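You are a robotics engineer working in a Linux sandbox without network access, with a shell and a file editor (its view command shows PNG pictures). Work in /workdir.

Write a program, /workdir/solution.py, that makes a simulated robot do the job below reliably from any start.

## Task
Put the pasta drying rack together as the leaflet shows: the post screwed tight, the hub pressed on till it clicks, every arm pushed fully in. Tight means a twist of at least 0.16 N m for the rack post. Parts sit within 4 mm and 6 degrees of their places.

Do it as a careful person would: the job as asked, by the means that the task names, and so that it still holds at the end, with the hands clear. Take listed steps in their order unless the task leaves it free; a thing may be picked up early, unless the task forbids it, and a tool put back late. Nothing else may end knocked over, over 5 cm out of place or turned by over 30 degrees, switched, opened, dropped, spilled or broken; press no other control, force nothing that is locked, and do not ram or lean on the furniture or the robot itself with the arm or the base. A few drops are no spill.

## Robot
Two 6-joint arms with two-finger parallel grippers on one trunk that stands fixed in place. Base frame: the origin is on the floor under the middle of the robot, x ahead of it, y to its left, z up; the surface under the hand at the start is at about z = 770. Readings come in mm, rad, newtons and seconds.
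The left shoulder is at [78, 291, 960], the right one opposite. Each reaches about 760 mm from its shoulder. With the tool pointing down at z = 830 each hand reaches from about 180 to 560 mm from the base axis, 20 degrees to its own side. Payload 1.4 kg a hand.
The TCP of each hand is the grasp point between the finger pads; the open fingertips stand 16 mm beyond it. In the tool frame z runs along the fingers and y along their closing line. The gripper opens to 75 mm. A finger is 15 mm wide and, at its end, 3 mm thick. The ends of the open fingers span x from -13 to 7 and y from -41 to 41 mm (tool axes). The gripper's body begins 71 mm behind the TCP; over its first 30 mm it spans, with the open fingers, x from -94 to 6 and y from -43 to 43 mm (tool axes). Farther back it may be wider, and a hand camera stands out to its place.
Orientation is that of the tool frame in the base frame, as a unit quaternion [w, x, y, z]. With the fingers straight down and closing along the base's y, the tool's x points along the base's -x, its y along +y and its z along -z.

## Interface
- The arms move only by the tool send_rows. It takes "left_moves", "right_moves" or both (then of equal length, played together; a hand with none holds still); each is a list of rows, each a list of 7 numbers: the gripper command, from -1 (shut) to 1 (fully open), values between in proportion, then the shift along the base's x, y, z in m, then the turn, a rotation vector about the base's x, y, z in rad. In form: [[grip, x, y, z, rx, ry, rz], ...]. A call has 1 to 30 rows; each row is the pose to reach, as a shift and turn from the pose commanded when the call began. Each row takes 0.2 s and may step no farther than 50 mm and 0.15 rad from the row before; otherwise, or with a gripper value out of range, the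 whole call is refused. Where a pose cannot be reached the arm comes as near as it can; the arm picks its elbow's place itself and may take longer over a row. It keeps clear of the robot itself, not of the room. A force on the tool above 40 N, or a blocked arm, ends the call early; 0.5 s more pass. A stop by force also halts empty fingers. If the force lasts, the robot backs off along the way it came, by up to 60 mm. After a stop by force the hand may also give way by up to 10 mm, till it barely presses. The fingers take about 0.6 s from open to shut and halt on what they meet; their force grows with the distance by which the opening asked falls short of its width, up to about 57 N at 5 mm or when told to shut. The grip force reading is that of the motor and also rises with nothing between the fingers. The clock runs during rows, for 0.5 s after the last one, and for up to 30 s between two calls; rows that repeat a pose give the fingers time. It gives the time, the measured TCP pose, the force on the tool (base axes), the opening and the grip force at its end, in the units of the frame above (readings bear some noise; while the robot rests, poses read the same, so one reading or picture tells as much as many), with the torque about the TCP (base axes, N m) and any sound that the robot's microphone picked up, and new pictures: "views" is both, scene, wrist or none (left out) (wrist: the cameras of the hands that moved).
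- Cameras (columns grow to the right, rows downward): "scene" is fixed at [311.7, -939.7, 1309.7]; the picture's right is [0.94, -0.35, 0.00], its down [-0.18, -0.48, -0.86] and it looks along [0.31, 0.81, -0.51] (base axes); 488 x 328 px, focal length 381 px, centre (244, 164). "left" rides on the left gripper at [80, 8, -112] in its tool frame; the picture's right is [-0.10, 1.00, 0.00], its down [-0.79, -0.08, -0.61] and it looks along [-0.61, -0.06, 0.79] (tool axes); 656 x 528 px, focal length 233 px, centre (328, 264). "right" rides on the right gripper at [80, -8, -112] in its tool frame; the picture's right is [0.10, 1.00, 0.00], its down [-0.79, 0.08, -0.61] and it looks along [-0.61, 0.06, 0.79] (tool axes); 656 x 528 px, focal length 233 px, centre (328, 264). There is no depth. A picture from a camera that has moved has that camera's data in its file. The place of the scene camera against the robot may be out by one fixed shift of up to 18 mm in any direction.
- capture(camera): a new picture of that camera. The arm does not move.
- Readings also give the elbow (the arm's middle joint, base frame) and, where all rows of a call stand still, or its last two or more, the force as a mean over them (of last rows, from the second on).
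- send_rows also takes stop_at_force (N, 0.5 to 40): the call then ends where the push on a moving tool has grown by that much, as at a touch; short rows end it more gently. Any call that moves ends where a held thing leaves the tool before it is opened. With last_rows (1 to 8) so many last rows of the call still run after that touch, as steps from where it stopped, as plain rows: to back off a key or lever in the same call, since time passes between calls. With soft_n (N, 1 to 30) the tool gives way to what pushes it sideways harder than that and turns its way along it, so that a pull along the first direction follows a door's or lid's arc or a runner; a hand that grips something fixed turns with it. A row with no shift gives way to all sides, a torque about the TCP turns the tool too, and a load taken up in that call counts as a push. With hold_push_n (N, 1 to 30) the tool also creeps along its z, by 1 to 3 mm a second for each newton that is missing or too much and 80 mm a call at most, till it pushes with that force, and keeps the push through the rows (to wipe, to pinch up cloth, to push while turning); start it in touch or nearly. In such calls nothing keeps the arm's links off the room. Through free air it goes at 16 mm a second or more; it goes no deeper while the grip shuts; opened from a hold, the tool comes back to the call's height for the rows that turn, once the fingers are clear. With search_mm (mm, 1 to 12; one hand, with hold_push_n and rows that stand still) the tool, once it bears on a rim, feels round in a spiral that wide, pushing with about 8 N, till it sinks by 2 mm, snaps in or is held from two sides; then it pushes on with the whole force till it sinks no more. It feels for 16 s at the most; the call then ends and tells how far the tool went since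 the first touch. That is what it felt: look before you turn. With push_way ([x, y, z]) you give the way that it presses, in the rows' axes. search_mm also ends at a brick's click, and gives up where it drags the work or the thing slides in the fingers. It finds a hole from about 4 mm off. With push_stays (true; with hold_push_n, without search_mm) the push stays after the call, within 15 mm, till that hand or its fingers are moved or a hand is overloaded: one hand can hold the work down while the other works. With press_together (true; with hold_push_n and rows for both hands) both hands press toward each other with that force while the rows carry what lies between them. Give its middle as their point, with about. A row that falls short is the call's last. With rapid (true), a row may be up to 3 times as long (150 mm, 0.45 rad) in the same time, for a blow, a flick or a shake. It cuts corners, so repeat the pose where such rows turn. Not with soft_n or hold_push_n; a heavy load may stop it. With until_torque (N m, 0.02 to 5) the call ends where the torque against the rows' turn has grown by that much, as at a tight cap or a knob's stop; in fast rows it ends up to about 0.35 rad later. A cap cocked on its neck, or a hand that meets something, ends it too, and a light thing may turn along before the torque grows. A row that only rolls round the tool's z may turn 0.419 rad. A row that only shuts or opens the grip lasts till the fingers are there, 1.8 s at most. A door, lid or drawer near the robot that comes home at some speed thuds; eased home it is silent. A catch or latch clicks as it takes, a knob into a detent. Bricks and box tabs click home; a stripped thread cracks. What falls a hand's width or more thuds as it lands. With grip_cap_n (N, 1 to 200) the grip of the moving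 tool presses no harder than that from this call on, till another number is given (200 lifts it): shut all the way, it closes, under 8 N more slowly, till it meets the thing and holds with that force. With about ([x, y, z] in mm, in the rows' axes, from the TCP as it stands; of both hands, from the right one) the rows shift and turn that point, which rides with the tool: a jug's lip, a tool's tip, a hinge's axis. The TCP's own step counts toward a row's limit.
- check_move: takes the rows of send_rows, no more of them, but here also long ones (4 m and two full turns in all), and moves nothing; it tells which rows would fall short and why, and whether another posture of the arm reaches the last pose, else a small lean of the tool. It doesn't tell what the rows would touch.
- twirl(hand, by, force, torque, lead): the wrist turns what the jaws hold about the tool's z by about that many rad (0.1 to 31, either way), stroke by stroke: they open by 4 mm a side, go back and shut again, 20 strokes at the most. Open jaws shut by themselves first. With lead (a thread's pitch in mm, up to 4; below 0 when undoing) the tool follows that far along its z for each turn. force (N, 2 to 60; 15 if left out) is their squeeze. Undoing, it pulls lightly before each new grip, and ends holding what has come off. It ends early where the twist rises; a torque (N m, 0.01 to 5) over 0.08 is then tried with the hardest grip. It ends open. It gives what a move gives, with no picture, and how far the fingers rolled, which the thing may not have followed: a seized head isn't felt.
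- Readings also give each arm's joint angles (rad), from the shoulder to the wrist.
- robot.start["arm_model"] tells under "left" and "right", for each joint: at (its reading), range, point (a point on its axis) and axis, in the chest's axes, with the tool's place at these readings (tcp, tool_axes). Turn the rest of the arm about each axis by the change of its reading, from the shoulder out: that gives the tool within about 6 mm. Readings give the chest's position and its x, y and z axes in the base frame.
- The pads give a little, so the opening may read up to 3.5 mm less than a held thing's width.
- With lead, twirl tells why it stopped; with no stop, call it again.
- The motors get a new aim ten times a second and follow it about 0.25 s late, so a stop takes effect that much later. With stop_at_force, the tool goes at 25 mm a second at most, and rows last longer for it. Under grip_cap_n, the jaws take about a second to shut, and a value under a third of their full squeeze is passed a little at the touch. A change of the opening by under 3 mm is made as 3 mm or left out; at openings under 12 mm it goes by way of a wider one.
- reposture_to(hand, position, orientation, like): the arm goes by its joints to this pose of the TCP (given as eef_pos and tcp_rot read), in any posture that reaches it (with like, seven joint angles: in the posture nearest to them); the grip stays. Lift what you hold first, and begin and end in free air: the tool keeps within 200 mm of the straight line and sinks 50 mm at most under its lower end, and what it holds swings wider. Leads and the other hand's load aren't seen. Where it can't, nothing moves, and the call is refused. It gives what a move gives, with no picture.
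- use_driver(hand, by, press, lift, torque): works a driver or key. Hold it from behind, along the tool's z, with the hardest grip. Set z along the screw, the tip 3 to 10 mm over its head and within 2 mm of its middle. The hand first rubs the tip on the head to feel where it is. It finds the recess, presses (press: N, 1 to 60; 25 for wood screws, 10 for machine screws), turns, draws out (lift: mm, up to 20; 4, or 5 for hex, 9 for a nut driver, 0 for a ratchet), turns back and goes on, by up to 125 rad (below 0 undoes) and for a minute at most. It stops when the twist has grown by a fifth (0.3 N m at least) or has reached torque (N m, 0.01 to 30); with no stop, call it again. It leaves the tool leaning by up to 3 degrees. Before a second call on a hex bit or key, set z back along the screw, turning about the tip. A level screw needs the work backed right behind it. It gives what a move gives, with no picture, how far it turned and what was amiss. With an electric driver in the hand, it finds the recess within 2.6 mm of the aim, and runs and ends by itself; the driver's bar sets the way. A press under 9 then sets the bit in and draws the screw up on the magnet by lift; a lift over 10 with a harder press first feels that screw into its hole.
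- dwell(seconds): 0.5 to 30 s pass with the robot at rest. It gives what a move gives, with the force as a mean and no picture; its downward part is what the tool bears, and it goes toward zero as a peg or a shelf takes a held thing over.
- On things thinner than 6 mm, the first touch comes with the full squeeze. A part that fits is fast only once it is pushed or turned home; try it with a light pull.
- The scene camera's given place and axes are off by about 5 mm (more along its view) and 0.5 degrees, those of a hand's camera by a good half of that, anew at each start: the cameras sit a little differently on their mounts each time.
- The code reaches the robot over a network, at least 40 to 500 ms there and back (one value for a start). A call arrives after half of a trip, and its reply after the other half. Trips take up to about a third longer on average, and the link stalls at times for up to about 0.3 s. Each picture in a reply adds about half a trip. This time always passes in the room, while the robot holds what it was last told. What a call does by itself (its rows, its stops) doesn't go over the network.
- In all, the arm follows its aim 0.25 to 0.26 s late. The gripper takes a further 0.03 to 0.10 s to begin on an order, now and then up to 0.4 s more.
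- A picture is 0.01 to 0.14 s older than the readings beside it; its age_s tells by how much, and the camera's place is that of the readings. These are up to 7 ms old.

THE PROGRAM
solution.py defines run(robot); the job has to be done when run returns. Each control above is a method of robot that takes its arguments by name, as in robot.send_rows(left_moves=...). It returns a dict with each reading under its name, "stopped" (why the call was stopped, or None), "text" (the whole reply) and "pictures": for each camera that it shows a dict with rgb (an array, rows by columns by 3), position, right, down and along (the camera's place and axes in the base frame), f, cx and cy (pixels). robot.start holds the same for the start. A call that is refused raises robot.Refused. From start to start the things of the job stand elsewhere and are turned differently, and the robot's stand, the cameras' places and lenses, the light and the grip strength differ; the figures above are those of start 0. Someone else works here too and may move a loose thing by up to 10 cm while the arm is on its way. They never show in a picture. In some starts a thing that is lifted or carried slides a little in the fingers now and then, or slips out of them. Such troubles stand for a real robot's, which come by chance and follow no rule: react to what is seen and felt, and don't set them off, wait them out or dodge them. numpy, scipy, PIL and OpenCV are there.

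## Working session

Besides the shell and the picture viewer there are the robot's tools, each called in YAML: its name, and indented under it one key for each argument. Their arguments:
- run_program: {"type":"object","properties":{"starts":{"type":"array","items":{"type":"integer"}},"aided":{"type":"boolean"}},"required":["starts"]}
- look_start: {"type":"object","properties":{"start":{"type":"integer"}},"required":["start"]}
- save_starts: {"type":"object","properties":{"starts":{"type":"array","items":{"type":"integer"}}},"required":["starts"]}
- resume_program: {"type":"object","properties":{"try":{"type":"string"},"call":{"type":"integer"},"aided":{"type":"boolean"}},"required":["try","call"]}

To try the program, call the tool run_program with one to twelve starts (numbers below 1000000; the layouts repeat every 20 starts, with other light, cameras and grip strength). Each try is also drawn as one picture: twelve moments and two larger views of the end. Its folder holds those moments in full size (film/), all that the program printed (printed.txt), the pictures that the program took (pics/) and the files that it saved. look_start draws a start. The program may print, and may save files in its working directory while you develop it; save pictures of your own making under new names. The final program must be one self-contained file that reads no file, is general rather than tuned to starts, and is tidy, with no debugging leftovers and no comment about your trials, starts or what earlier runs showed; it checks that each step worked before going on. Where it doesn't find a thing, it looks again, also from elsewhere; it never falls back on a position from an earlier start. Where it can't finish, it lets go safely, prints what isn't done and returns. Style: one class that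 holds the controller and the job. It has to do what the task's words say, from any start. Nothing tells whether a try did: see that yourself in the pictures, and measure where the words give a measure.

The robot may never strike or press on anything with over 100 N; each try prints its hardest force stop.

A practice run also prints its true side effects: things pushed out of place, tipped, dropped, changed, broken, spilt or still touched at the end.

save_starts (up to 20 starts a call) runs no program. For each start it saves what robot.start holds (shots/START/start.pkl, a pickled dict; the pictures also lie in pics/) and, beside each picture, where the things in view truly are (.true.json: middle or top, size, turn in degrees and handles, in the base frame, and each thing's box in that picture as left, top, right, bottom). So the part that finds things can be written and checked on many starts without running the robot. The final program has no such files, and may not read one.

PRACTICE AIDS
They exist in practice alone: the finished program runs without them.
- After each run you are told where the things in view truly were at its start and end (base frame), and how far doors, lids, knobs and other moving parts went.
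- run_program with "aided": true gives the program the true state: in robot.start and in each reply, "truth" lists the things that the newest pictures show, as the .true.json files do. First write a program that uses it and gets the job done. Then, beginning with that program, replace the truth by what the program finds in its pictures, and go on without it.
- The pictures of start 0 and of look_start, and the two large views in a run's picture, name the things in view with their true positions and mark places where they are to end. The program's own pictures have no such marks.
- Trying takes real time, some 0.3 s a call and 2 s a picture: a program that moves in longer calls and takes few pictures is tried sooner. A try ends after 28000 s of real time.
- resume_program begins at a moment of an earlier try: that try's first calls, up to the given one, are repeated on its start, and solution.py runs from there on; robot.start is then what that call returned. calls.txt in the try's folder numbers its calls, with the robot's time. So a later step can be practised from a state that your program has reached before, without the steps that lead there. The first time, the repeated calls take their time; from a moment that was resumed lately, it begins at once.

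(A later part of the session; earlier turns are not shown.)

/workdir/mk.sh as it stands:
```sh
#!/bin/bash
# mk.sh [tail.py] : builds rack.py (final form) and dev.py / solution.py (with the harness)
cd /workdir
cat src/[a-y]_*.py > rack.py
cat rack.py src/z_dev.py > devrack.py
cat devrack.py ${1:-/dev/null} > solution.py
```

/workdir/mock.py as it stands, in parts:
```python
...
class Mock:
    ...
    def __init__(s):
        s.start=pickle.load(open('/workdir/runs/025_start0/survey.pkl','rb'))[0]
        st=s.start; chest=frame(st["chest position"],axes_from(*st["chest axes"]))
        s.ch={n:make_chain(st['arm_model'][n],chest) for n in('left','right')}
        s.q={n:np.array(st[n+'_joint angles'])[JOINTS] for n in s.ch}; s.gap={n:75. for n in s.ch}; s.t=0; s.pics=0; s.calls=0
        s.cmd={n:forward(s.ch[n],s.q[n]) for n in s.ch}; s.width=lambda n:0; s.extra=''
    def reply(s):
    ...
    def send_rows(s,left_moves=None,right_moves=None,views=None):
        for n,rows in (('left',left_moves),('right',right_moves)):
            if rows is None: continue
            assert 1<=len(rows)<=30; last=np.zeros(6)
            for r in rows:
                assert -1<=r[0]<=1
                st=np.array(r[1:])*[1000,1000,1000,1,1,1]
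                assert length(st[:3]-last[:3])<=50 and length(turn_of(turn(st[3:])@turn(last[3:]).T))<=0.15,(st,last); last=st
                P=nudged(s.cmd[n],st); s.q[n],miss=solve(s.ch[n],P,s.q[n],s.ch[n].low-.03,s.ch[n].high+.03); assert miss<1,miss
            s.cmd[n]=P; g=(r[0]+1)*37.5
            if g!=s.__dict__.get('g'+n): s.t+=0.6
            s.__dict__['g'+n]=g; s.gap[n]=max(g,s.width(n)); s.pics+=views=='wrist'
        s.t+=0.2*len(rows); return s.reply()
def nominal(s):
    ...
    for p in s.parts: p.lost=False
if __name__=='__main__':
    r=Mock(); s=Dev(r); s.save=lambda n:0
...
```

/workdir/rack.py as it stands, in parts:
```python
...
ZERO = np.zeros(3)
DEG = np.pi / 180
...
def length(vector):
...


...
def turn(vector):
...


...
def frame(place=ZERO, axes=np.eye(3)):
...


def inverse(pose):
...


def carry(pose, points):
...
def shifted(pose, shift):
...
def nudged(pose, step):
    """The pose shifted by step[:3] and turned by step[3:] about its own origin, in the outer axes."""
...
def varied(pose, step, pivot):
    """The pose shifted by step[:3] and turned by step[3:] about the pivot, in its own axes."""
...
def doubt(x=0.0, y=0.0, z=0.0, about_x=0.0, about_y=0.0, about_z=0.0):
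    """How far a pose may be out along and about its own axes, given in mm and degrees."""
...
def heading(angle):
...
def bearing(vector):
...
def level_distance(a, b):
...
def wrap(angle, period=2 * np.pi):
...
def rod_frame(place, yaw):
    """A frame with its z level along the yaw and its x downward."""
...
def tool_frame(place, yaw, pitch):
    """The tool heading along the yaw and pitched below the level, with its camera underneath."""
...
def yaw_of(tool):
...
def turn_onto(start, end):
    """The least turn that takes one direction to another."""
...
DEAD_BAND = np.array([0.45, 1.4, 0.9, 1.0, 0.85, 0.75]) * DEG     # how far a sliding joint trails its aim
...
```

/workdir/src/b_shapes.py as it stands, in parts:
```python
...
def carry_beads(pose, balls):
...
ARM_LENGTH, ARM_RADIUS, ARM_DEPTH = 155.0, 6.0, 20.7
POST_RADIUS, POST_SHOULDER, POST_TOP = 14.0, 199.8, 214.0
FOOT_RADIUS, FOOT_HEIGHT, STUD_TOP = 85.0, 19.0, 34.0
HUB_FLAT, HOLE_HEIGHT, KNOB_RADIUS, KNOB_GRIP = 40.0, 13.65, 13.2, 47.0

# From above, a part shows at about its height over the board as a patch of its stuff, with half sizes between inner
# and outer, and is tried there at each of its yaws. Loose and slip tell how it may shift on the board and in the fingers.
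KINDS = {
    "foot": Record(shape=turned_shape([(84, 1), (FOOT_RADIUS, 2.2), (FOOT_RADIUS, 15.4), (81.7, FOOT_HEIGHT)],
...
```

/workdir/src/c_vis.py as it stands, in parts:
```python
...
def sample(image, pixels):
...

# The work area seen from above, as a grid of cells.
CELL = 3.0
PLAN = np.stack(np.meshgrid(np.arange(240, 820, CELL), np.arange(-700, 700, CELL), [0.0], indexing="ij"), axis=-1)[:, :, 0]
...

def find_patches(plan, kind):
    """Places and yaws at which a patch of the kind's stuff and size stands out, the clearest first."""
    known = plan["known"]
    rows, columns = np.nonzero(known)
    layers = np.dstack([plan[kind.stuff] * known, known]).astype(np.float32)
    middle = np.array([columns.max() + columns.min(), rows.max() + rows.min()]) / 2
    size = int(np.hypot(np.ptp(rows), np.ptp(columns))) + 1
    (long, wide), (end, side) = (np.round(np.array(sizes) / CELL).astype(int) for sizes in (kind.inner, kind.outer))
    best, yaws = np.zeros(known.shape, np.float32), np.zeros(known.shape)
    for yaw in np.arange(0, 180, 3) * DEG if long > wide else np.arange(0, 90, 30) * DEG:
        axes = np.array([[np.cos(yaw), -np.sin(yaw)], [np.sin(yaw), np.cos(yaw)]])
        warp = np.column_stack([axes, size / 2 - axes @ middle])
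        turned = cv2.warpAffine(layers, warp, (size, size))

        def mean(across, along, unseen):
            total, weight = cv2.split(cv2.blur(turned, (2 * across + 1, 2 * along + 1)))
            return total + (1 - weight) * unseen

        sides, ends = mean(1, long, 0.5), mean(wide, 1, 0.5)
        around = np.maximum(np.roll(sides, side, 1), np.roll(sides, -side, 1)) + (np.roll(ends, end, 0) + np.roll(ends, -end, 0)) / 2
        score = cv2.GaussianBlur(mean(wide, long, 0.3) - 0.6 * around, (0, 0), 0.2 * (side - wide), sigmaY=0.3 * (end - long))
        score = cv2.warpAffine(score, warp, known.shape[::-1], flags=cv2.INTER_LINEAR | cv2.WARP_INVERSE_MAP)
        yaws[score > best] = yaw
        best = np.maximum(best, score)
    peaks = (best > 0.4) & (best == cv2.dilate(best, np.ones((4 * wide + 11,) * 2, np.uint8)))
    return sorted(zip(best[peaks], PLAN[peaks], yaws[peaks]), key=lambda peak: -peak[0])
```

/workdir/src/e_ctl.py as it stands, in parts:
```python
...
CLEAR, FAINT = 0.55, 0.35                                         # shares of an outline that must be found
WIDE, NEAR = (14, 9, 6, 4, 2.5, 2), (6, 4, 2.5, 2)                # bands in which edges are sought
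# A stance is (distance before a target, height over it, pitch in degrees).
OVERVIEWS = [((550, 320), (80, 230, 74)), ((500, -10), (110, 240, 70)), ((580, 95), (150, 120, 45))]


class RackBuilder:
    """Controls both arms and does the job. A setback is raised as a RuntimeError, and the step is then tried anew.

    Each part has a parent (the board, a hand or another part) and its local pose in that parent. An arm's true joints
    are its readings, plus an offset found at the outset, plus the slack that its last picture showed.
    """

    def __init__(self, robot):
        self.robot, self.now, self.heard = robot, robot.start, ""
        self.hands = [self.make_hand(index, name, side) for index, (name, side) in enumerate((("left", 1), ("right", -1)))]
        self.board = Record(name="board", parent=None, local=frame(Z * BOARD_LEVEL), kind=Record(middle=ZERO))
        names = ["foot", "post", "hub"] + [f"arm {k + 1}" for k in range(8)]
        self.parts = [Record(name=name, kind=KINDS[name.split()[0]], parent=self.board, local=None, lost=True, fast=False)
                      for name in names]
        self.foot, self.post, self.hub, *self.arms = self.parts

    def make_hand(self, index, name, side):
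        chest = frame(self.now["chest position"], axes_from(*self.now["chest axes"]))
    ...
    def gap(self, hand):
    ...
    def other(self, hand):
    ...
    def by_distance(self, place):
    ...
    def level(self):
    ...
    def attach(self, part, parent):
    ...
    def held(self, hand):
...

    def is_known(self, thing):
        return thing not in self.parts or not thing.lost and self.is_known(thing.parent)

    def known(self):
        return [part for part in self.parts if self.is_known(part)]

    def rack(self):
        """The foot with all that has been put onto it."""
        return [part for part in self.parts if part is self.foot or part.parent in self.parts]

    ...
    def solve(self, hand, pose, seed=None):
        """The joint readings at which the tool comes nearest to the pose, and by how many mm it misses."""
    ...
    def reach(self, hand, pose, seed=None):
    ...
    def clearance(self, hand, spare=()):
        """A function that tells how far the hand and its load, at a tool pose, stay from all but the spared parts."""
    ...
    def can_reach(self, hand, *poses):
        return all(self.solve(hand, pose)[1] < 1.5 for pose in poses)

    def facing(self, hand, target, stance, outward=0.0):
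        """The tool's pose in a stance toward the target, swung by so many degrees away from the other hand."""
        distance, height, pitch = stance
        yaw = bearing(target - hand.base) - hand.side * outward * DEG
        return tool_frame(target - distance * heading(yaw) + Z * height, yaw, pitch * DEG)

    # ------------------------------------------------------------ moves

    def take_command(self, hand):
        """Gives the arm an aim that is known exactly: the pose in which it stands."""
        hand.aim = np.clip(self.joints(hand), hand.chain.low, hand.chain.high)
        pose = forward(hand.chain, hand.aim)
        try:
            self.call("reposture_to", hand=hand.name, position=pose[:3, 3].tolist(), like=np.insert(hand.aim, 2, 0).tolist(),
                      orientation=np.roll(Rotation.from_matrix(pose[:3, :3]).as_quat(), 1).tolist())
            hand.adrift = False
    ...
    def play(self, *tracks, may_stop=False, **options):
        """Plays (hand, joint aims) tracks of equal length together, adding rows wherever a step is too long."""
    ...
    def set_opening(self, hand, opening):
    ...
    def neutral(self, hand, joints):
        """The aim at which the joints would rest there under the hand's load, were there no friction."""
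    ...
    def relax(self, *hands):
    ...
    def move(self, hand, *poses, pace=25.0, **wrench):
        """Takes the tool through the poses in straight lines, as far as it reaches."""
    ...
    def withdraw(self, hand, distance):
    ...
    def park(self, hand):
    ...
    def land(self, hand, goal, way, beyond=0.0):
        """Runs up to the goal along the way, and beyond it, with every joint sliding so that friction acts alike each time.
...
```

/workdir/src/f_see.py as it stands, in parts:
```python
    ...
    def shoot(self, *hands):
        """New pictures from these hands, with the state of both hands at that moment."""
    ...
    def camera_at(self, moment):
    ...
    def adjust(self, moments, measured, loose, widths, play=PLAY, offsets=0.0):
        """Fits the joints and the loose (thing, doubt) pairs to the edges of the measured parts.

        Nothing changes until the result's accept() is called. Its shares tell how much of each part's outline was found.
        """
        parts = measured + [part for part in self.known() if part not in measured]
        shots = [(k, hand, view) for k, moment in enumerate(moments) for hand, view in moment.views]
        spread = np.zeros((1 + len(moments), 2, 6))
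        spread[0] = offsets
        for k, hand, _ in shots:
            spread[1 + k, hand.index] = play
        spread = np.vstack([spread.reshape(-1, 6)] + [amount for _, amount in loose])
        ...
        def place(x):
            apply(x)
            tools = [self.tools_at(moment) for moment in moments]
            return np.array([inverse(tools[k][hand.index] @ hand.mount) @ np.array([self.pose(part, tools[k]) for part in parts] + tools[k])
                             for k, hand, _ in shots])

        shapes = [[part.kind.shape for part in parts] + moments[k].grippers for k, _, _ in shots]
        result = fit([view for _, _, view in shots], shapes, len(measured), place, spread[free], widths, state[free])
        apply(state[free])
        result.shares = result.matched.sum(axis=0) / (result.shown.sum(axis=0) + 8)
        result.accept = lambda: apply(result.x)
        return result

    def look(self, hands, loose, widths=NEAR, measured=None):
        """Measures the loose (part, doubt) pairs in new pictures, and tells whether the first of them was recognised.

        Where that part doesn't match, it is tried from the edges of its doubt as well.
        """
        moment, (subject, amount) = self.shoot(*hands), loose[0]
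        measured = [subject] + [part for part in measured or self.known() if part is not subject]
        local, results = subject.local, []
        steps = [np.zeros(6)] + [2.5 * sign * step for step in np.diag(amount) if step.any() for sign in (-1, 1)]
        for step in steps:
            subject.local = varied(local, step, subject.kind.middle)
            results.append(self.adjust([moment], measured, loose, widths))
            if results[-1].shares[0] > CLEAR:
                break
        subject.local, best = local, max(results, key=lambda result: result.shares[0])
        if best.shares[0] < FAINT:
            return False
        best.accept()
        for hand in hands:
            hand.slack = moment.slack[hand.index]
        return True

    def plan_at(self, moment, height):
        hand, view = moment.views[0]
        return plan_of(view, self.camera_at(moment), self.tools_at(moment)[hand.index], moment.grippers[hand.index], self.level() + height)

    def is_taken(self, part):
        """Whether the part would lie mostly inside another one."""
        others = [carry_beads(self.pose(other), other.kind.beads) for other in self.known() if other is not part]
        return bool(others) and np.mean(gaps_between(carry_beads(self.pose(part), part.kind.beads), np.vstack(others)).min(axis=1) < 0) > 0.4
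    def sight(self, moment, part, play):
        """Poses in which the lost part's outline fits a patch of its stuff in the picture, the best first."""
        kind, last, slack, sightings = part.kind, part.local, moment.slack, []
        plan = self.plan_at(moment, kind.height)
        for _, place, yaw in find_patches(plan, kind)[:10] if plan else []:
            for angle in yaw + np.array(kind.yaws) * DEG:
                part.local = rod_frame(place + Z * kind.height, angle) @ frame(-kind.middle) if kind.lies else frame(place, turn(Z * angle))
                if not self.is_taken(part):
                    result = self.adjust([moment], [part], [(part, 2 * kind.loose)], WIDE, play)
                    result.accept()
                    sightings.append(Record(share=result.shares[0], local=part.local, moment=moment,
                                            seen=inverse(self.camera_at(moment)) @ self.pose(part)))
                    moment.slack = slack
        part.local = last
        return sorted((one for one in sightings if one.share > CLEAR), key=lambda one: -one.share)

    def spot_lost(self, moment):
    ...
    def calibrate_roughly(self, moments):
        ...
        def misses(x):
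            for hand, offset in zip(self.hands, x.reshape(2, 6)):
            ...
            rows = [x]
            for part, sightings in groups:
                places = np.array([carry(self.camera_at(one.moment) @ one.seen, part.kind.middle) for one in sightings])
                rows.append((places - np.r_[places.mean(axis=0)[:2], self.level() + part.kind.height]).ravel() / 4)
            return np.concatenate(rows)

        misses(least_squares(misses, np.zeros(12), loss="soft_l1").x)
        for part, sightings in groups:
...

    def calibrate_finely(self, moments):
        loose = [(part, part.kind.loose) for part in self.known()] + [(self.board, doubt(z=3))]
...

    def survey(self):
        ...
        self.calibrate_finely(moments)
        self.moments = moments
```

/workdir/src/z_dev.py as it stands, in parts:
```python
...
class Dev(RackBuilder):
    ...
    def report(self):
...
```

```bash
cd /workdir; python3 - <<'E'
p='src/f_see.py'; s=open(p).read()
a=s.index('    def look(self'); b=s.index('    def plan_at')
s=s[:a]+'''    def look(self, hands, loose, widths=NEAR, measured=None):
        """Measures the loose (part, doubt) pairs in new pictures, and returns those parts that it didn't recognise.

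        Where the first of them doesn't match, it is tried from the edges of its doubt as well.
        """
        moment, measured, (subject, amount) = self.shoot(*hands), measured or self.known(), loose[0]
        families = np.array([[self.rides_on(part, thing) for part in measured] for thing, _ in loose])
        local, results = subject.local, []
        for step in [np.zeros(6)] + [2.5 * sign * step for step in np.diag(amount) if step.any() for sign in (-1, 1)]:
            subject.local = varied(local, step, subject.kind.middle)
            result = self.adjust([moment], measured, loose, widths)
            results.append((share_found(result, families), result))
            if results[-1][0][0] > CLEAR:
                break
        subject.local = local
        shares, best = max(results, key=lambda pair: pair[0][0])
        if shares[0] > FAINT:
            best.accept()
            for hand in hands:
                hand.slack = moment.slack[hand.index]
        return [thing for (thing, _), share in zip(loose, shares) if share <= FAINT]

    def confirm(self, hands, loose, widths=NEAR, measured=None):
        """Looks, and gives a part up as lost if it is neither seen in its place nor in a hand."""
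        for part in self.look(hands, loose, widths, measured):
            part.lost = part.parent is self.board
            raise RuntimeError(f"the {part.name} is not seen where it should be")

'''+s[b:]
s=s.replace('''        result.shares = result.matched.sum(axis=0) / (result.shown.sum(axis=0) + 8)
''','').replace(" Its shares tell how much of each part's outline was found.","")
s=s.replace("share=result.shares[0]","share=share_found(result, [1])")
a=s.index('        for part, sightings in groups:\n            best'); b=s.index('    def calibrate_finely')
s=s[:a]+'''        for part, sightings in groups:
            best = max(sightings, key=lambda one: one.share)
            shift = carry(self.camera_at(best.moment), best.seen) - carry(best.local, part.kind.middle)
            part.local, part.lost = shifted(best.local, shift * [1, 1, 0]), False

'''+s[b:]
s=s.replace("carry(self.camera_at(one.moment) @ one.seen, part.kind.middle)","carry(self.camera_at(one.moment), one.seen)")
s=s.replace("seen=inverse(self.camera_at(moment)) @ self.pose(part)))","seen=carry(inverse(self.camera_at(moment)), self.middle(part))))")
s=s.replace('''        self.moments = moments
''','''        self.board.area = board_area([self.plan_at(moment, 0) for moment in moments])
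        self.board.cradles = [carry_beads(self.pose(part), part.kind.beads + [0, 0, 0, 12]) for part in self.known() if part.kind.lies]

    def search(self):
        """Looks for the lost parts, first where they were last and then all over the work area."""
        targets = [self.middle(part) for part in self.parts if part.lost and part.local is not None]
        targets += [np.array([x, side * y, 0.0]) for (x, y), _ in OVERVIEWS for side in (-1, 1)]
        for target in targets:
            for hand in self.by_distance(target):
                if not any(part.lost for part in self.parts):
                    return
                pose = self.viewpoint(hand, np.r_[target[:2], self.level()], SEARCH_STANCES)
                if pose is not None and not self.held(hand):
                    self.travel(hand, pose)
                    self.take_stock(self.shoot(hand))
                    self.park(hand)

    def take_stock(self, moment):
        """Checks the loose parts that the picture shows well, and looks in it for the lost ones."""
        parts = self.known()
        if parts:
            result = self.adjust([moment], parts, [], WIDE)
            result.accept()
            for part, shown, matched in zip(parts, result.shown[0], result.matched[0]):
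                part.lost = part.parent is self.board and shown > 30 and matched < 0.2 * shown
        self.spot_lost(moment)
''')
open(p,'w').write(s)

p='src/c_vis.py'; s=open(p).read()
s=s.replace('''# The work area seen''','''def share_found(result, members):
    """How much of the outline of each group of shapes a fit has found; a short outline counts for less."""
    return members @ result.matched.sum(axis=0) / (members @ result.shown.sum(axis=0) + 8)


# The work area seen''')
s=s.replace('''def find_patches(''','''def board_area(plans):
    """The cells within the outline of the largest stretch of board."""
    votes = sum(plan["board"] - 0.3 * plan["known"] for plan in plans if plan)
    cells = cv2.morphologyEx((votes > 0).astype(np.uint8), cv2.MORPH_OPEN, np.ones((5, 5), np.uint8))
    outline = max(cv2.findContours(cells, cv2.RETR_EXTERNAL, cv2.CHAIN_APPROX_SIMPLE)[0], key=cv2.contourArea)
    return cv2.fillConvexPoly(np.zeros_like(cells), cv2.convexHull(outline), 1)


def cells_of(points):
    """The column and the row of the plan under each point."""
    return (points[..., 1::-1] - PLAN[0, 0, 1::-1]) / CELL


def find_patches(''')
open(p,'w').write(s)

p='src/e_ctl.py'; s=open(p).read()
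s=s.replace('''    def is_known(self, thing):
        return thing not in self.parts or not thing.lost and self.is_known(thing.parent)

    def known(self):
        return [part for part in self.parts if self.is_known(part)]
''','''    def rides_on(self, part, thing):
        return part is thing or part in self.parts and self.rides_on(part.parent, thing)

    def known(self):
        lost = [part for part in self.parts if part.lost]
        return [part for part in self.parts if not any(self.rides_on(part, other) for other in lost)]
''')
s=s.replace("if part is self.foot or part.parent in self.parts]","if self.rides_on(part, self.foot)]")
s=s.replace('''    # ------------------------------------------------------------ moves
''','''    def viewpoint(self, hand, target, stances):
        """The first pose in one of the stances toward the target that the hand reaches with room to spare, or None."""
        room = self.clearance(hand)
        poses = (self.facing(hand, target, stance, outward) for stance in stances for outward in (15, 30, 0, 45))
        return next((pose for pose in poses if room(pose) > 15 and self.can_reach(hand, pose)), None)

    # ------------------------------------------------------------ moves
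''')
s=s.replace('''(150, 120, 45))]
''','''(150, 120, 45))]
SEARCH_STANCES = [(80, 200, 72), (130, 200, 62), (180, 200, 55), (120, 300, 55), (200, 300, 45)]
STUD_STANCES = [(90, 66, 40), (120, 75, 35), (160, 90, 30)]
TENON_STANCES = [(130, 7, 25), (160, 15, 30), (200, 20, 25)]
RACK_STANCES = [(110, 70, 45), (160, 70, 45), (200, 70, 35)]

# The holds by which the rack is turned, with their height over the board and the pull that lightens it.
POST_HOLD = Record(height=100.0, pitch=15 * DEG, width=27.0, lift=3.0)
KNOB_HOLD = Record(height=POST_SEAT + POST_SHOULDER + KNOB_GRIP + 1, pitch=40 * DEG, width=26.4, lift=4.5)
FOOT_TORQUE = 1.0                                                 # N m with which the foot turns on the board
TIGHT = 0.6                                                       # N m: far more than is asked, and than friction can feign
OUTWARD = 8 * DEG                                                 # how far the hands at the hub lean apart
''')
s=s.replace("local=None, lost=True, fast=False)\n                      for name in names]","local=None, lost=True,\n                             fast=False, seat=None, home=None, troubles=0) for name in names]")
open(p,'w').write(s)
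p='src/b_shapes.py'; s=open(p).read()
s=s.replace("FOOT_RADIUS, FOOT_HEIGHT, STUD_TOP = 85.0, 19.0, 34.0","FOOT_RADIUS, FOOT_HEIGHT, POST_SEAT, STUD_TOP = 85.0, 19.0, 19.5, 34.0")
s=s.replace('''

# From above, a part''','''

# A seat is the mouth of a joint, in the part that offers it, with its z outward and the depth of the finished joint.
STUD = Record(name="stud", mouth=frame(Z * STUD_TOP), depth=STUD_TOP - POST_SEAT)
TENON = Record(name="tenon", mouth=frame(Z * POST_TOP), depth=POST_TOP - POST_SHOULDER)
HOLES = [Record(name=f"hole {k + 1}", cross=k % 2, depth=ARM_DEPTH,
                mouth=rod_frame(HUB_FLAT * heading(k * np.pi / 4) + Z * HOLE_HEIGHT, k * np.pi / 4)) for k in range(8)]

# From above, a part''')
open(p,'w').write(s)
E
cat > src/g_job.py <<'E'
    # ------------------------------------------------------------ picking up and joining

    def close_on(self, hand, width):
        self.set_opening(hand, 0.0)
        if abs(self.gap(hand) - width) > 3.5:
            raise RuntimeError(f"the {hand.name} fingers stand {self.gap(hand):.1f} mm apart instead of {width:.1f}")

    def grasp(self, hand, part, grip):
        """Closes the hand on the part; the grip is the tool's pose in the part."""
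        def above(height):
            return shifted(self.pose(part) @ grip, Z * height)

        self.set_opening(hand, part.kind.opening)
        self.travel(hand, above(42))
        self.confirm([hand], [(part, part.kind.loose)], WIDE)
        self.land(hand, above(14), -Z)
        self.confirm([hand], [(part, part.kind.loose / 3)])
        self.land(hand, above(0), -Z)
        self.close_on(hand, part.kind.width)
        self.attach(part, hand)

    def fetch(self, hand, part, grip):
        part.home = part.local
        self.grasp(hand, part, grip)
        self.move(hand, shifted(self.tool(hand), Z * 40))
        self.confirm([hand], [(part, part.kind.slip)], WIDE)

    def put_down(self, hand):
        """Lays the held part back where it was taken from."""
        part = self.held(hand)
        goal = self.tool(hand, self.solve(hand, self.board.local @ part.home @ inverse(part.local))[0])
        lowest = carry_beads(goal @ part.local, part.kind.beads)[:, 2].min()
        goal = shifted(goal, Z * (carry_beads(self.board.local @ part.home, part.kind.beads)[:, 2].min() - lowest))
        self.travel(hand, shifted(goal, Z * 40))
        self.move(hand, goal, pace=10)
        self.set_opening(hand, part.kind.opening)
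        part.parent, part.local, part.troubles = self.board, part.home, 0
        self.move(hand, shifted(self.tool(hand), Z * 45))

    def mouth(self, seat):
        return self.pose(self.owner(seat)) @ seat.mouth

    def owner(self, seat):
        return self.foot if seat is STUD else self.post if seat is TENON else self.hub

    def depth(self, part):
        return -carry(inverse(self.mouth(part.seat)), self.pose(part)[:3, 3])[2]

    def presenting(self, hand, local, mouth, height):
        """The tool's pose that puts a part, held in that way, on the mouth's axis and so far before it."""
        axes = tool_frame(ZERO, bearing(mouth[:3, 3] - hand.base), 45 * DEG)[:3, :3]
        axes = turn_onto(axes @ local[:3, 2], mouth[:3, 2]) @ axes
        return frame(carry(mouth, Z * height) - axes @ local[:3, 3], axes)

    def suits(self, hand, part, grip, mouth):
        """Whether the hand can take the part by that grip, and bring it to the mouth."""
        tool = self.pose(part) @ grip
        opening, hand.opening = hand.opening, part.kind.opening
        room, hand.opening = self.clearance(hand, [part]), opening
        goals = [self.presenting(hand, inverse(grip), mouth, height) for height in (30, -15)]
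        return room(tool) > 0 and self.can_reach(hand, tool, shifted(tool, Z * 40), *goals)

    def rod_grip(self, distance, pitch, sense, lift):
        """The grip on a lying rod so far from its origin, heading along its z (sense 1) or against it."""
        return inverse(rod_frame(ZERO, 0.0)) @ tool_frame(X * distance + Z * lift, 0.0 if sense > 0 else np.pi, pitch * DEG)

    def observe(self, hand, target, stances):
        """Brings a free hand to where its camera sees the target."""
        pose = self.viewpoint(hand, target, stances)
        if pose is None:
            raise RuntimeError(f"the {hand.name} hand finds no place to look from")
        self.travel(hand, pose)

    def look_at_joint(self, part, share, widths=NEAR):
        """The (part, doubt) pairs and the other terms of a look with both cameras at a part near its seat."""
        return self.hands, [(part, share * part.kind.slip), (self.foot, share * doubt(5, 5, 0, 0, 0, 3))], widths, self.rack() + [part]

    def push(self, hand, forces):
        """Pushes the held part into its seat with each force in turn, and yields its depth after each.

        A hand that holds the rack pushes back, so that the rack doesn't tip.
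        """
        part, holder = self.held(hand), self.other(hand)
        mouth, rest = self.mouth(part.seat), self.joints(holder)
        for force in forces:
            joints = self.reach(hand, self.presenting(hand, part.local, mouth, -3 - min(self.depth(part), part.seat.depth)))
            lead = self.give(hand, joints, -force * mouth[:3, 2], point=part.local[:3, 3])
            tracks = [(hand, [self.neutral(hand, joints) + hand.fix + lead] * 2)]
            if holder.hold:
                tracks.append((holder, [rest + self.give(holder, rest, 0.8 * force * mouth[:3, 2])] * 2))
            if not self.play(*tracks, may_stop=True):
                return
            yield self.depth(part)

    def ease(self, hand):
        self.relax(*[one for one in self.hands if one is hand or one.hold])

    def enter(self, hand, seat, forces, stances=()):
        """Lines the held part up with the seat and starts it in, with no more than the given forces."""
        part = self.held(hand)
        part.seat = seat

        def before(height, aside=ZERO):
            return self.presenting(hand, part.local, self.mouth(seat) @ frame(aside), height)

        self.travel(hand, before(30))
        if stances:
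            self.observe(self.other(hand), self.mouth(seat)[:3, 3], stances)
        self.confirm(*self.look_at_joint(part, 1.0, WIDE))
        self.land(hand, before(16), -self.mouth(seat)[:3, 2])
        for aside in [ZERO] * 3 + [1.2 * heading(angle * DEG) for angle in (0, 180, 90, 270)]:
            way = -self.mouth(seat)[:3, 2]
            self.land(hand, before(5, aside), way)
            planned = self.tool(hand, self.reach(hand, before(5)))
            self.confirm(*self.look_at_joint(part, 0.25))
            if length(before(5)[:3, 3] - planned[:3, 3]) > 4:
                continue
            self.land(hand, before(1, aside), way, beyond=3.5)
            if any(depth > 4.5 for depth in self.push(hand, forces)):
                return
            self.ease(hand)
            self.move(hand, before(10))
        raise RuntimeError(f"the {part.name} does not go into its seat")

    def release(self, hand):
        """Leaves the held part in its seat, and draws the hand back."""
        part = self.held(hand)
        self.ease(hand)
        self.attach(part, self.owner(part.seat))
        self.set_opening(hand, part.kind.opening + 10)
        self.withdraw(hand, 55)

    # ------------------------------------------------------------ turning the rack

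    def centre(self):
        return self.pose(self.foot)[:3, 3]

    def around(self, hold, yaw, shift=ZERO):
        return tool_frame(self.centre() + shift + Z * hold.height, yaw, hold.pitch)

    def span(self, hand, hold, shift=ZERO):
        """The yaws, in rising order, at which the hand can hold the rack."""
        room, middle, yaws = self.clearance(hand, [self.foot, self.post, self.hub]), bearing(self.centre() - hand.base), []
        for angles in (range(0, 75, 5), range(-5, -75, -5)):
            for yaw in middle + np.array(angles) * DEG:
                pose = self.around(hold, yaw, shift)
                if room(pose) < 5 or not self.can_reach(hand, pose):
                    break
                yaws.append(yaw)
        if len(yaws) < 3:
            raise RuntimeError(f"the {hand.name} hand has no room to turn the rack")
        return sorted(yaws)

    def swing(self, hand, hold, yaw, shift=ZERO, **wrench):
        start = yaw_of(self.tool(hand))
        shares = np.linspace(0, 1, int(abs(wrap(yaw - start)) / (7.4 * DEG)) + 2)[1:]
        self.move(hand, *[self.around(hold, start + wrap(yaw - start) * share, shift * share) for share in shares], pace=60, **wrench)

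    def see_rack(self, hands, widths=NEAR):
        self.confirm(hands, [(self.foot, doubt(4, 4, 0, 0, 0, 5 * self.hub.fast))], widths)

    def take_hold(self, hand, hold, yaw):
        """Closes the hand on the rack at that yaw."""
        self.set_opening(hand, 62.0)
        if not hand.hold:
            entries = [self.around(hold, one) for one in sorted(self.span(hand, hold), key=lambda one: abs(one - yaw))]
            entries = [shifted(pose, -50 * pose[:3, 2]) for pose in entries]
            self.travel(hand, next((pose for pose in entries if self.can_reach(hand, pose)), entries[0]))
            self.see_rack([hand], WIDE)
            self.move(hand, self.around(hold, yaw_of(self.tool(hand))), pace=15)
        hand.hold, hand.fix = hold, None
        self.swing(hand, hold, yaw)
        self.see_rack([hand], WIDE)
        for _ in range(2):
            if length(self.tool(hand)[:3, 3] - self.around(hold, yaw)[:3, 3]) > 4:
                self.land(hand, self.around(hold, yaw), self.tool(hand)[:3, 2])
        self.close_on(hand, hold.width)

    def stroke(self, hand, yaw, shift=ZERO):
        """Turns the post clockwise till the hand is at the yaw, and returns the twist that it met.

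        Once the post is tight the foot turns along, and while it does, it can be led aside by the shift.
        """
        hold, before = hand.hold, self.tool(hand)
        wrench = dict(force=Z * hold.lift + shift / 25, torque=-Z * FOOT_TORQUE) if self.post.fast else dict(force=-Z * 1.5)
        self.swing(hand, hold, yaw, shift, **wrench)
        twist = -self.twist(hand)
        self.relax(hand)
        if self.post.fast or twist > TIGHT:
            after = self.tool(hand)
            self.foot.local = nudged(self.foot.local, np.r_[after[:2, 3] - before[:2, 3], ZERO, wrap(yaw_of(after) - yaw_of(before))])
        return twist

    def let_go(self, hand):
        if hand.hold:
            self.set_opening(hand, 70.0)
            hand.hold = None
            self.withdraw(hand, 55)

    def retire(self, hand):
        self.let_go(hand)
        self.park(hand)

    def place_for_rack(self, cost):
        """The cheapest place to which the foot can slide without leaving the board or meeting anything."""
        free = cv2.dilate(self.board.area, np.ones((9, 9), np.uint8))
        loose = [carry_beads(self.pose(part), part.kind.beads) for part in self.known() if part.parent is self.board and part is not self.foot]
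        for ball in np.vstack(loose + self.board.cradles):
            cv2.circle(free, cells_of(ball[:3]).round().astype(int).tolist(), int(ball[3] / CELL) + 1, 0, -1)
        room = cv2.distanceTransform(free, cv2.DIST_L2, 5) * CELL
        least = np.min([sample(room, cells_of(self.centre() + share * (PLAN - self.centre()))) for share in (0.3, 0.55, 0.8, 1)], axis=0)
        reaches = [np.linalg.norm(PLAN[..., :2] - hand.base[:2], axis=2) for hand in self.hands]
        total = cost(*reaches) + 5 * np.maximum(FOOT_RADIUS + 8 - least, 0)
        return PLAN[np.unravel_index(total.argmin(), total.shape)] + Z * self.level()

    def walk(self, goal):
        """Moves the rack by turning it with the hand's middle led toward the goal, stroke by stroke."""
        hand = self.by_distance((self.centre() + goal) / 2)[0]
        for _ in range(8):
            way = goal - self.centre()
            if length(way) < 16:
                break
            self.retire(self.other(hand))
            shift = way / np.ceil(length(way) / 65)
            self.take_hold(hand, POST_HOLD, self.span(hand, POST_HOLD)[-1])
            self.stroke(hand, self.span(hand, POST_HOLD, shift)[2], shift)
        self.let_go(hand)

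    # ------------------------------------------------------------ the steps of the leaflet

    def need(self, *parts):
        if any(part.lost for part in parts):
            raise RuntimeError(f"the {next(part for part in parts if part.lost).name} has not been found")

    def carrier(self, part, seat, grips):
        """The hand that holds the part; if none does yet, the nearest that has a suitable grip fetches it."""
        if part.parent is self.board:
            choices = ((hand, grip) for hand in self.by_distance(self.centre()) for grip in grips(hand))
            hand, grip = next((pair for pair in choices if self.suits(pair[0], part, pair[1], self.mouth(seat))), (None, None))
            if hand is None:
                raise RuntimeError(f"no hand can take the {part.name} as it lies")
            self.retire(self.other(hand))
            self.fetch(hand, part, grip)
        return part.parent

    def stand_post(self):
        self.need(self.foot, self.post)
        hand = self.carrier(self.post, STUD, lambda hand: [self.rod_grip(distance, pitch, 1, 0.0)
                                                           for pitch in (90, 86, 82) for distance in (88, 80, 96)])
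        self.enter(hand, STUD, (1, 2, 3), STUD_STANCES)
        for _ in self.push(hand, (2, 3)):
            pass
        self.ease(hand)
        self.confirm(*self.look_at_joint(self.post, 0.25))
        if self.depth(self.post) < 5:
            raise RuntimeError("the post has not gone onto the stud")
        self.post.parent, self.post.local = self.foot, STUD.mouth @ frame(-Z * self.depth(self.post))
        self.set_opening(hand, 62.0)
        hand.hold = POST_HOLD

    def screw_post(self):
        self.need(self.foot)
        hand = self.by_distance(self.centre())[0]
        self.retire(self.other(hand))
        for _ in range(20):
            yaws = self.span(hand, POST_HOLD)
            self.take_hold(hand, POST_HOLD, yaws[-1])
            twist = self.stroke(hand, yaws[1])
            self.post.local = frame(Z * max(POST_SEAT, self.post.local[2, 3] - 0.4))
            if twist > TIGHT:
                break
        else:
            raise RuntimeError("the post does not tighten")
        self.set_opening(hand, 62.0)
        self.observe(self.other(hand), self.mouth(STUD)[:3, 3], STUD_STANCES)
        self.confirm([self.other(hand)], [(self.foot, doubt(5, 5)), (self.post, doubt(z=2))], WIDE)
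        if self.depth(self.post) < STUD.depth - 1.5:
            raise RuntimeError("the post is not yet down on the foot")
        self.post.local, self.post.fast = frame(Z * POST_SEAT), True

    def seat_hub(self):
        """The hub takes a firm push, which an arm can give only near its shoulder, so the rack is first brought there."""
        self.need(self.foot, self.hub)
        if self.hub.parent is self.board:
            self.walk(self.place_for_rack(lambda *reaches: np.abs(np.minimum(*reaches) - PRESS_REACH) + 0.3 * np.maximum(*reaches)))
        hand = self.carrier(self.hub, TENON, lambda hand: [
            inverse(self.pose(self.hub)) @ self.facing(hand, carry(self.pose(self.hub), Z * KNOB_GRIP), (0, 0, pitch), outward)
            for pitch in (56, 48, 40, 30) for outward in (0, -20, 20)])
        self.enter(hand, TENON, (1.5, 3, 5), TENON_STANCES)
        self.press_hub(hand)

    def press_hub(self, hand):
        self.heard = ""
        for _ in self.push(hand, np.arange(6, 27, 2)):
            if self.heard:
                break
        self.release(hand)
        self.hub.local = frame(Z * self.hub.local[2, 3], turn(Z * bearing(self.hub.local[:3, 0])))
        self.confirm(self.hands, [(self.hub, doubt(0, 0, 2, 0, 0, 3)), (self.foot, doubt(3, 3))], WIDE, self.rack())
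        if not self.heard or self.depth(self.hub) < TENON.depth - 1.5:
            raise RuntimeError("the hub has not clicked home")
        self.hub.local[2, 3], self.hub.fast = POST_SHOULDER, True

    def press_hub_again(self):
        """Presses a hub that is on the tenon but not home, with the steepest grip that the hand has there."""
        self.need(self.foot)
        hand = self.by_distance(self.centre())[0]
        yaw = bearing(self.centre() - hand.base)
        holds = [Record(height=KNOB_HOLD.height + 1, pitch=pitch * DEG, width=KNOB_HOLD.width) for pitch in range(66, 30, -3)]
        self.observe(self.other(hand), self.mouth(TENON)[:3, 3], TENON_STANCES)
        self.take_hold(hand, KNOB_HOLD, yaw)
        self.take_hold(hand, next((hold for hold in holds if self.can_reach(hand, self.around(hold, yaw))), KNOB_HOLD), yaw)
        hand.hold, hand.fix = None, np.zeros(6)
        self.attach(self.hub, hand)
        self.press_hub(hand)

    def place_rack(self):
        """Brings the rack to where both hands reach it well, and where its arms won't hang over the loose ones."""
        self.need(self.foot)
        lying = [self.middle(arm) for arm in self.arms if not arm.lost]
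        nearest = np.min([np.linalg.norm(PLAN[..., :2] - place[:2], axis=2) for place in lying], axis=0, initial=1000)
        goal = self.place_for_rack(lambda *reaches: np.maximum(*reaches) + 2 * np.maximum(WORK_REACH - np.minimum(*reaches), 0)
                                   + np.maximum(HUB_FLAT + ARM_LENGTH - ARM_DEPTH - nearest, 0))
        self.walk(goal)
        self.work_place = goal

    def toward(self, hand):
        """The direction from the rack in which the hand works at the hub."""
        return bearing(hand.base - self.centre()) - hand.side * OUTWARD

    def open_holes(self):
        """The holes that may be filled next: one cross is finished before the other is begun."""
        filled = [arm.seat for arm in self.arms if arm.parent is self.hub]
        free = [hole for hole in HOLES if hole not in filled]
        return [hole for hole in free if filled and hole.cross == filled[0].cross] or free

    def bring_hole(self, hand, holes):
        """Has the other hand turn the rack till one of the holes faces this hand, and keep hold of it."""
        def ahead(hole):
            return (bearing(self.mouth(hole)[:3, 2]) - self.toward(hand) + 15 * DEG) % (2 * np.pi) - 15 * DEG

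        holder = self.other(hand)
        self.retire(hand)
        for _ in range(8):
            hole, yaws = min(holes, key=ahead), self.span(holder, KNOB_HOLD)
            steady = np.clip(wrap(self.toward(holder) + np.pi), yaws[0], yaws[-1])
            if ahead(hole) > 9 * DEG:
                self.take_hold(holder, KNOB_HOLD, min(steady + ahead(hole), yaws[-1]))
                shift = np.clip(self.work_place - self.centre(), -12, 12)
                self.stroke(holder, max(yaw_of(self.tool(holder)) - ahead(hole), yaws[0]), shift)
                self.see_rack([holder], WIDE)
            elif holder.hold and holder.opening == 0 and abs(yaw_of(self.tool(holder)) - steady) < 12 * DEG:
                return hole
            else:
                self.take_hold(holder, KNOB_HOLD, steady)
                self.relax(holder)
        raise RuntimeError("the rack does not turn as it should")

    def choose_arm(self):
        """The loose arm nearest to the rack that a hand can take and bring to the hub, with that hand and its grip."""
        lying = [arm for arm in self.arms if arm.parent is self.board and not arm.lost]
        lying.sort(key=lambda arm: level_distance(self.middle(arm), self.centre()) + 200 * bool(self.by_distance(self.middle(arm))[0].hold))
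        for pitch, arm in [(pitch, arm) for pitch in (45, 52, 38) for arm in lying]:
            lift = max(4.0, 17.5 - carry(arm.local, arm.kind.middle)[2])
            for hand in self.by_distance(self.middle(arm)):
                mouth = rod_frame(self.pose(self.hub)[:3, 3] + HUB_FLAT * heading(self.toward(hand)) + Z * HOLE_HEIGHT, self.toward(hand))
                for _ in range(2):
                    arm.local = arm.local @ frame(Z * ARM_LENGTH, turn(X * np.pi))
                    if self.suits(hand, arm, self.rod_grip(ARM_GRIP, pitch, -1, lift), mouth):
                        return arm, hand, self.rod_grip(ARM_GRIP, pitch, -1, lift)
        raise RuntimeError("no hand can take a loose arm as it lies" if lying else "an arm has not been found")

    def fit_arm(self):
        self.need(self.foot)
        arm = next((arm for arm in self.arms if arm.parent in self.hands), None)
        arm, hand, grip = (arm, arm.parent, None) if arm else self.choose_arm()
        hole = self.bring_hole(hand, self.open_holes())
        if arm.parent is self.board:
            self.fetch(hand, arm, grip)
        self.enter(hand, hole, (3, 5, 7, 8.5))
        self.push_arm(hand)

    def push_arm(self, hand):
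        arm, last = self.held(hand), 0.0
        for force, depth in zip(ARM_FORCES, self.push(hand, ARM_FORCES)):
            if force >= 11 and depth > ARM_DEPTH - 1 and depth < last + 0.5:
                break
            last = depth
        self.release(hand)
        self.confirm(self.hands, [(arm, doubt(2, 1, 2, 1, 1.5)), (self.foot, doubt(3, 3, 0, 0, 0, 2))], WIDE, self.rack())
        if self.depth(arm) < ARM_DEPTH - 1.3:
            raise RuntimeError(f"the {arm.name} is not fully in")
        arm.fast = True

    def push_arm_again(self):
        self.need(self.foot)
        arm = next(arm for arm in self.arms if arm.parent is self.hub and not arm.fast)
        hand = min(self.hands, key=lambda hand: (bearing(self.mouth(arm.seat)[:3, 2]) - self.toward(hand) + 15 * DEG) % (2 * np.pi))
        self.bring_hole(hand, [arm.seat])
        self.grasp(hand, arm, self.rod_grip(ARM_GRIP, 45, -1, 4.0))
        self.push_arm(hand)

    def inspect(self):
        """Lets go of the finished rack and checks every arm once more with both cameras."""
        for hand in self.hands:
            self.let_go(hand)
        for hand in self.hands:
            self.observe(hand, self.mouth(TENON)[:3, 3], RACK_STANCES)
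        self.see_rack(self.hands, WIDE)
        unseen = self.look(self.hands, [(self.foot, doubt(1, 1, 0, 0, 0, 1))] + [(arm, doubt(1, 1, 2, 1, 1)) for arm in self.arms])
        for arm in self.arms:
            arm.fast = arm in unseen or self.depth(arm) > ARM_DEPTH - 3
        self.inspected = all(arm.fast for arm in self.arms)

    # ------------------------------------------------------------ the whole job

    def next_step(self):
        if self.board.area is None:
            return self.survey
        if not self.post.fast:
            return self.screw_post if self.post.parent is self.foot else self.stand_post
        if not self.hub.fast:
            return self.press_hub_again if self.hub.parent is self.post else self.seat_hub
        if self.work_place is None:
            return self.place_rack
        if any(arm.parent is self.hub and not arm.fast for arm in self.arms):
            return self.push_arm_again
        if not all(arm.fast for arm in self.arms):
            return self.fit_arm
        return None if self.inspected else self.inspect

    def recover(self, keep=True):
        """After a setback: takes both hands off the work, and looks for what has been lost."""
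        for hand in self.hands:
            part = self.held(hand)
            if part and self.gap(hand) < part.kind.width - 4:
                self.attach(part, self.board)
                part.lost, part.troubles = True, 0
            elif part and part.seat and self.is_in_seat(part):
                self.release(hand)
        for hand in sorted(self.hands, key=lambda hand: bool(hand.hold)):
            part = self.held(hand)
            if part:
                part.troubles += 1
                if part.troubles > 1 or not keep:
                    self.put_down(hand)
            elif not hand.hold:
                self.set_opening(hand, max(hand.opening, self.gap(hand) + 20 * (hand.opening == 0), 38.0))
            self.retire(hand)
        if keep:
            self.search()

    def is_in_seat(self, part):
        x, y, z = carry(inverse(self.mouth(part.seat)), self.pose(part)[:3, 3])
        return np.hypot(x, y) < 6 and -30 < z < -6

    def run(self):
        setbacks, shaken = 0, False
        while self.next_step() and setbacks < MOST_SETBACKS:
            try:
                if shaken:
                    shaken = False
                    self.recover()
                self.next_step()()
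            except (RuntimeError, self.robot.Refused) as trouble:
                print(f"Setback: {trouble}.")
                setbacks, shaken = setbacks + 1, True
        self.finish()

    def finish(self):
        """Leaves both hands empty and clear, and tells how far the job has come."""
        for _ in range(3):
            try:
                self.recover(keep=False)
                break
            except (RuntimeError, self.robot.Refused) as trouble:
                print(f"Setback while letting go: {trouble}.")
        undone = [part.name for part in self.parts[1:] if not part.fast]
        print("Not fitted: " + ", ".join(undone) + "." if undone else "The rack is put together.")


E
python3 - <<'E'
p='/workdir/src/e_ctl.py'; s=open(p).read()
s=s.replace('''OUTWARD = 8''','''PRESS_REACH, WORK_REACH = 455.0, 495.0                            # from the nearer shoulder: for the hub, for the arms
ARM_GRIP = 97.5                                                   # from an arm's nose
ARM_FORCES = (8.5, 10, 10, 11, 11, 12, 12, 13, 13)
MOST_SETBACKS = 20
OUTWARD = 8''')
s=s.replace("kind=Record(middle=ZERO))","kind=Record(middle=ZERO), area=None, cradles=[])")
s=s.replace("*self.arms = self.parts\n","*self.arms = self.parts\n        self.work_place, self.inspected = None, False\n")
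open(p,'w').write(s)
p='/workdir/mock.py'; s=open(p).read()
s=s.replace("s.t+=0.2*len(rows);","s.t+=0.2*len(left_moves or right_moves);").replace("s.extra=''","s.extra='t: 0'")
s=s[:s.index("if __name__")]+'''class Dry(Dev):
    strokes=0
    def save(s,n): pass
    def survey(s):
        for h in s.hands: s.take_command(h)
        nominal(s); s.board.area=((PLAN[...,0]>410)&(PLAN[...,0]<730)&(PLAN[...,1]>-560)&(PLAN[...,1]<280)).astype(np.uint8)
        s.board.cradles=[carry_beads(s.pose(p),p.kind.beads+[0,0,0,12]) for p in s.known() if p.kind.lies]
    def look(s,hands,loose,*a):
        s.shoot(*hands)
        for p,_ in loose:
            if p.seat and p.parent in s.parts and p is not s.post: p.local=shifted(p.local,p.local[:3,2]*(s.depth(p)-p.seat.depth))
        return []
    def close_on(s,h,w): s.robot.__dict__['w'+h.name]=w; s.robot.width=lambda n:s.robot.__dict__.get('w'+n,0); super().close_on(h,w)
    def twist(s,h): s.strokes+=1; return -1.2 if s.strokes>11 else 0
    def give(s,h,j,*a,**k): return np.zeros(6)
    def push(s,h,f):
        for d in super().push(h,f):
            if d>12 and s.held(h) is s.hub: s.heard='snap'
            yield d
    def travel(s,h,g):
        t=s.robot.t; s.low=1e9; s.room=s.clearance(h); super().travel(h,g); s.room=None
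        if s.low<20: print('    travel',h.name,g[:3,3].round(),'least room',round(s.low),'s',round(s.robot.t-t,1))
    room=None
    def follow(s,h,path,**w):
        if s.room: s.low=min(s.room(s.tool(h,q)) for q in path)
        super().follow(h,path,**w)
if __name__=='__main__':
    DEAD_BAND[:]=0
    r=Mock(); s=Dry(r); t=time.time(); s.run(); print('sim',r.t,'pics',r.pics,'calls',r.calls,'cpu',time.time()-t)
'''
open(p,'w').write(s)
p='/workdir/src/z_dev.py'; s=open(p).read()
s+='''
    def next_step(self):
        step = super().next_step()
        if step is None:
            return None

        def logged():
            print(f'== {step.__name__} call {self.n} t {self.now["t"]}', 'rack', None if self.foot.local is None else self.centre())
            self.save(f'c{self.n:04d}_{step.__name__}')
            try:
                step()
            except RuntimeError:
                print('   ', [f'{f.name}:{f.lineno}' for f in traceback.extract_tb(__import__('sys').exc_info()[2])][1:], 'call', self.n)
                raise
            if step.__name__ == 'survey':
                self.report()
        return logged
'''
open(p,'w').write(s)
E
./mk.sh; python3 mock.py 2>&1 | tail -60
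```

```text
Setback: the left hand finds no place to look from.
== screw_post call 101 t 246.7 rack [ 638. -140.  779.]
    ['screw_post:1255', 'observe:1051'] call 111
Setback: the left hand finds no place to look from.
== screw_post call 114 t 277.5 rack [ 638. -140.  779.]
    ['screw_post:1255', 'observe:1051'] call 124
Setback: the left hand finds no place to look from.
== screw_post call 127 t 308.2 rack [ 638. -140.  779.]
    ['screw_post:1255', 'observe:1051'] call 137
Setback: the left hand finds no place to look from.
== screw_post call 140 t 339.0 rack [ 638. -140.  779.]
    ['screw_post:1255', 'observe:1051'] call 150
Setback: the left hand finds no place to look from.
== screw_post call 153 t 369.7 rack [ 638. -140.  779.]
    ['screw_post:1255', 'observe:1051'] call 163
Setback: the left hand finds no place to look from.
== screw_post call 166 t 400.5 rack [ 638. -140.  779.]
    ['screw_post:1255', 'observe:1051'] call 176
Setback: the left hand finds no place to look from.
== screw_post call 179 t 431.2 rack [ 638. -140.  779.]
    ['screw_post:1255', 'observe:1051'] call 189
Setback: the left hand finds no place to look from.
== screw_post call 192 t 462.0 rack [ 638. -140.  779.]
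    ['screw_post:1255', 'observe:1051'] call 202
Setback: the left hand finds no place to look from.
== screw_post call 205 t 492.7 rack [ 638. -140.  779.]
    ['screw_post:1255', 'observe:1051'] call 215
Setback: the left hand finds no place to look from.
== screw_post call 218 t 523.5 rack [ 638. -140.  779.]
    ['screw_post:1255', 'observe:1051'] call 228
Setback: the left hand finds no place to look from.
== screw_post call 231 t 554.3 rack [ 638. -140.  779.]
    ['screw_post:1255', 'observe:1051'] call 241
Setback: the left hand finds no place to look from.
== screw_post call 244 t 585.0 rack [ 638. -140.  779.]
    ['screw_post:1255', 'observe:1051'] call 254
Setback: the left hand finds no place to look from.
== screw_post call 257 t 615.8 rack [ 638. -140.  779.]
    ['screw_post:1255', 'observe:1051'] call 267
Setback: the left hand finds no place to look from.
== screw_post call 270 t 646.5 rack [ 638. -140.  779.]
    ['screw_post:1255', 'observe:1051'] call 280
Setback: the left hand finds no place to look from.
== screw_post call 283 t 677.3 rack [ 638. -140.  779.]
    ['screw_post:1255', 'observe:1051'] call 293
Setback: the left hand finds no place to look from.
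== screw_post call 296 t 708.0 rack [ 638. -140.  779.]
    ['screw_post:1255', 'observe:1051'] call 306
Setback: the left hand finds no place to look from.
== screw_post call 309 t 738.8 rack [ 638. -140.  779.]
    ['screw_post:1255', 'observe:1051'] call 319
Setback: the left hand finds no place to look from.
== screw_post call 322 t 769.5 rack [ 638. -140.  779.]
    ['screw_post:1255', 'observe:1051'] call 332
Setback: the left hand finds no place to look from.
== screw_post call 335 t 800.3 rack [ 638. -140.  779.]
    ['screw_post:1255', 'observe:1051'] call 345
Setback: the left hand finds no place to look from.
Not fitted: post, hub, arm 1, arm 2, arm 3, arm 4, arm 5, arm 6, arm 7, arm 8.
sim 831.0000000000042 pics 59 calls 348 cpu 14.901014804840088
```

```bash
cd /workdir; python3 - <<'E'
p='src/g_job.py'; s=open(p).read()
s=s.replace('''        self.set_opening(hand, 62.0)
        self.observe(self.other(hand), self.mouth(STUD)''','''        self.set_opening(hand, 62.0)
        self.swing(hand, POST_HOLD, yaws[-1])
        self.observe(self.other(hand), self.mouth(STUD)''')
open(p,'w').write(s)
E
sed -i 's/^    DEAD_BAND\[:\]=0/    DEAD_BAND[:]=0; import devrack; devrack.MOST_SETBACKS=2/' mock.py; ./mk.sh; python3 mock.py 2>&1 | tail -60
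```

```text
== survey call 0 t 0.0 rack None
level 779.0 offsets [array([0., 0., 0., 0., 0., 0.]), array([0., 0., 0., 0., 0., 0.])]
f:638,-140,789 p:549,-327,800 h:510,32,799 a:520,-526,793 a:520,-481,793 a:520,-436,793 a:520,-391,793 a:520,109,793 a:520,154,793 a:520,199,793 a:520,244,793
== stand_post call 2 t 1.5 rack [ 638. -140.  779.]
== screw_post call 25 t 52.0 rack [ 638. -140.  779.]
== seat_hub call 101 t 247.9 rack [ 638. -140.  779.]
== place_rack call 145 t 348.1 rack [ 489. -148.  779.]
== fit_arm call 164 t 395.6 rack [489. -52. 779.]
    ['fit_arm:1360', 'fetch:1004', 'grasp:994', 'travel:56', 'travel:758'] call 174
Setback: the right hand has no clear way to [500. 109. 839.].
== fit_arm call 177 t 425.7 rack [489. -52. 779.]
== fit_arm call 212 t 487.4 rack [489. -52. 779.]
== fit_arm call 252 t 560.2 rack [489. -52. 779.]
== fit_arm call 292 t 633.2 rack [489. -52. 779.]
== fit_arm call 332 t 706.2 rack [489. -52. 779.]
== fit_arm call 372 t 780.4 rack [489. -52. 779.]
== fit_arm call 412 t 855.0 rack [489. -52. 779.]
== fit_arm call 452 t 930.0 rack [489. -52. 779.]
== inspect call 492 t 1005.0 rack [489. -52. 779.]
The rack is put together.
sim 1022.2000000000021 pics 138 calls 500 cpu 14.380976676940918
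```

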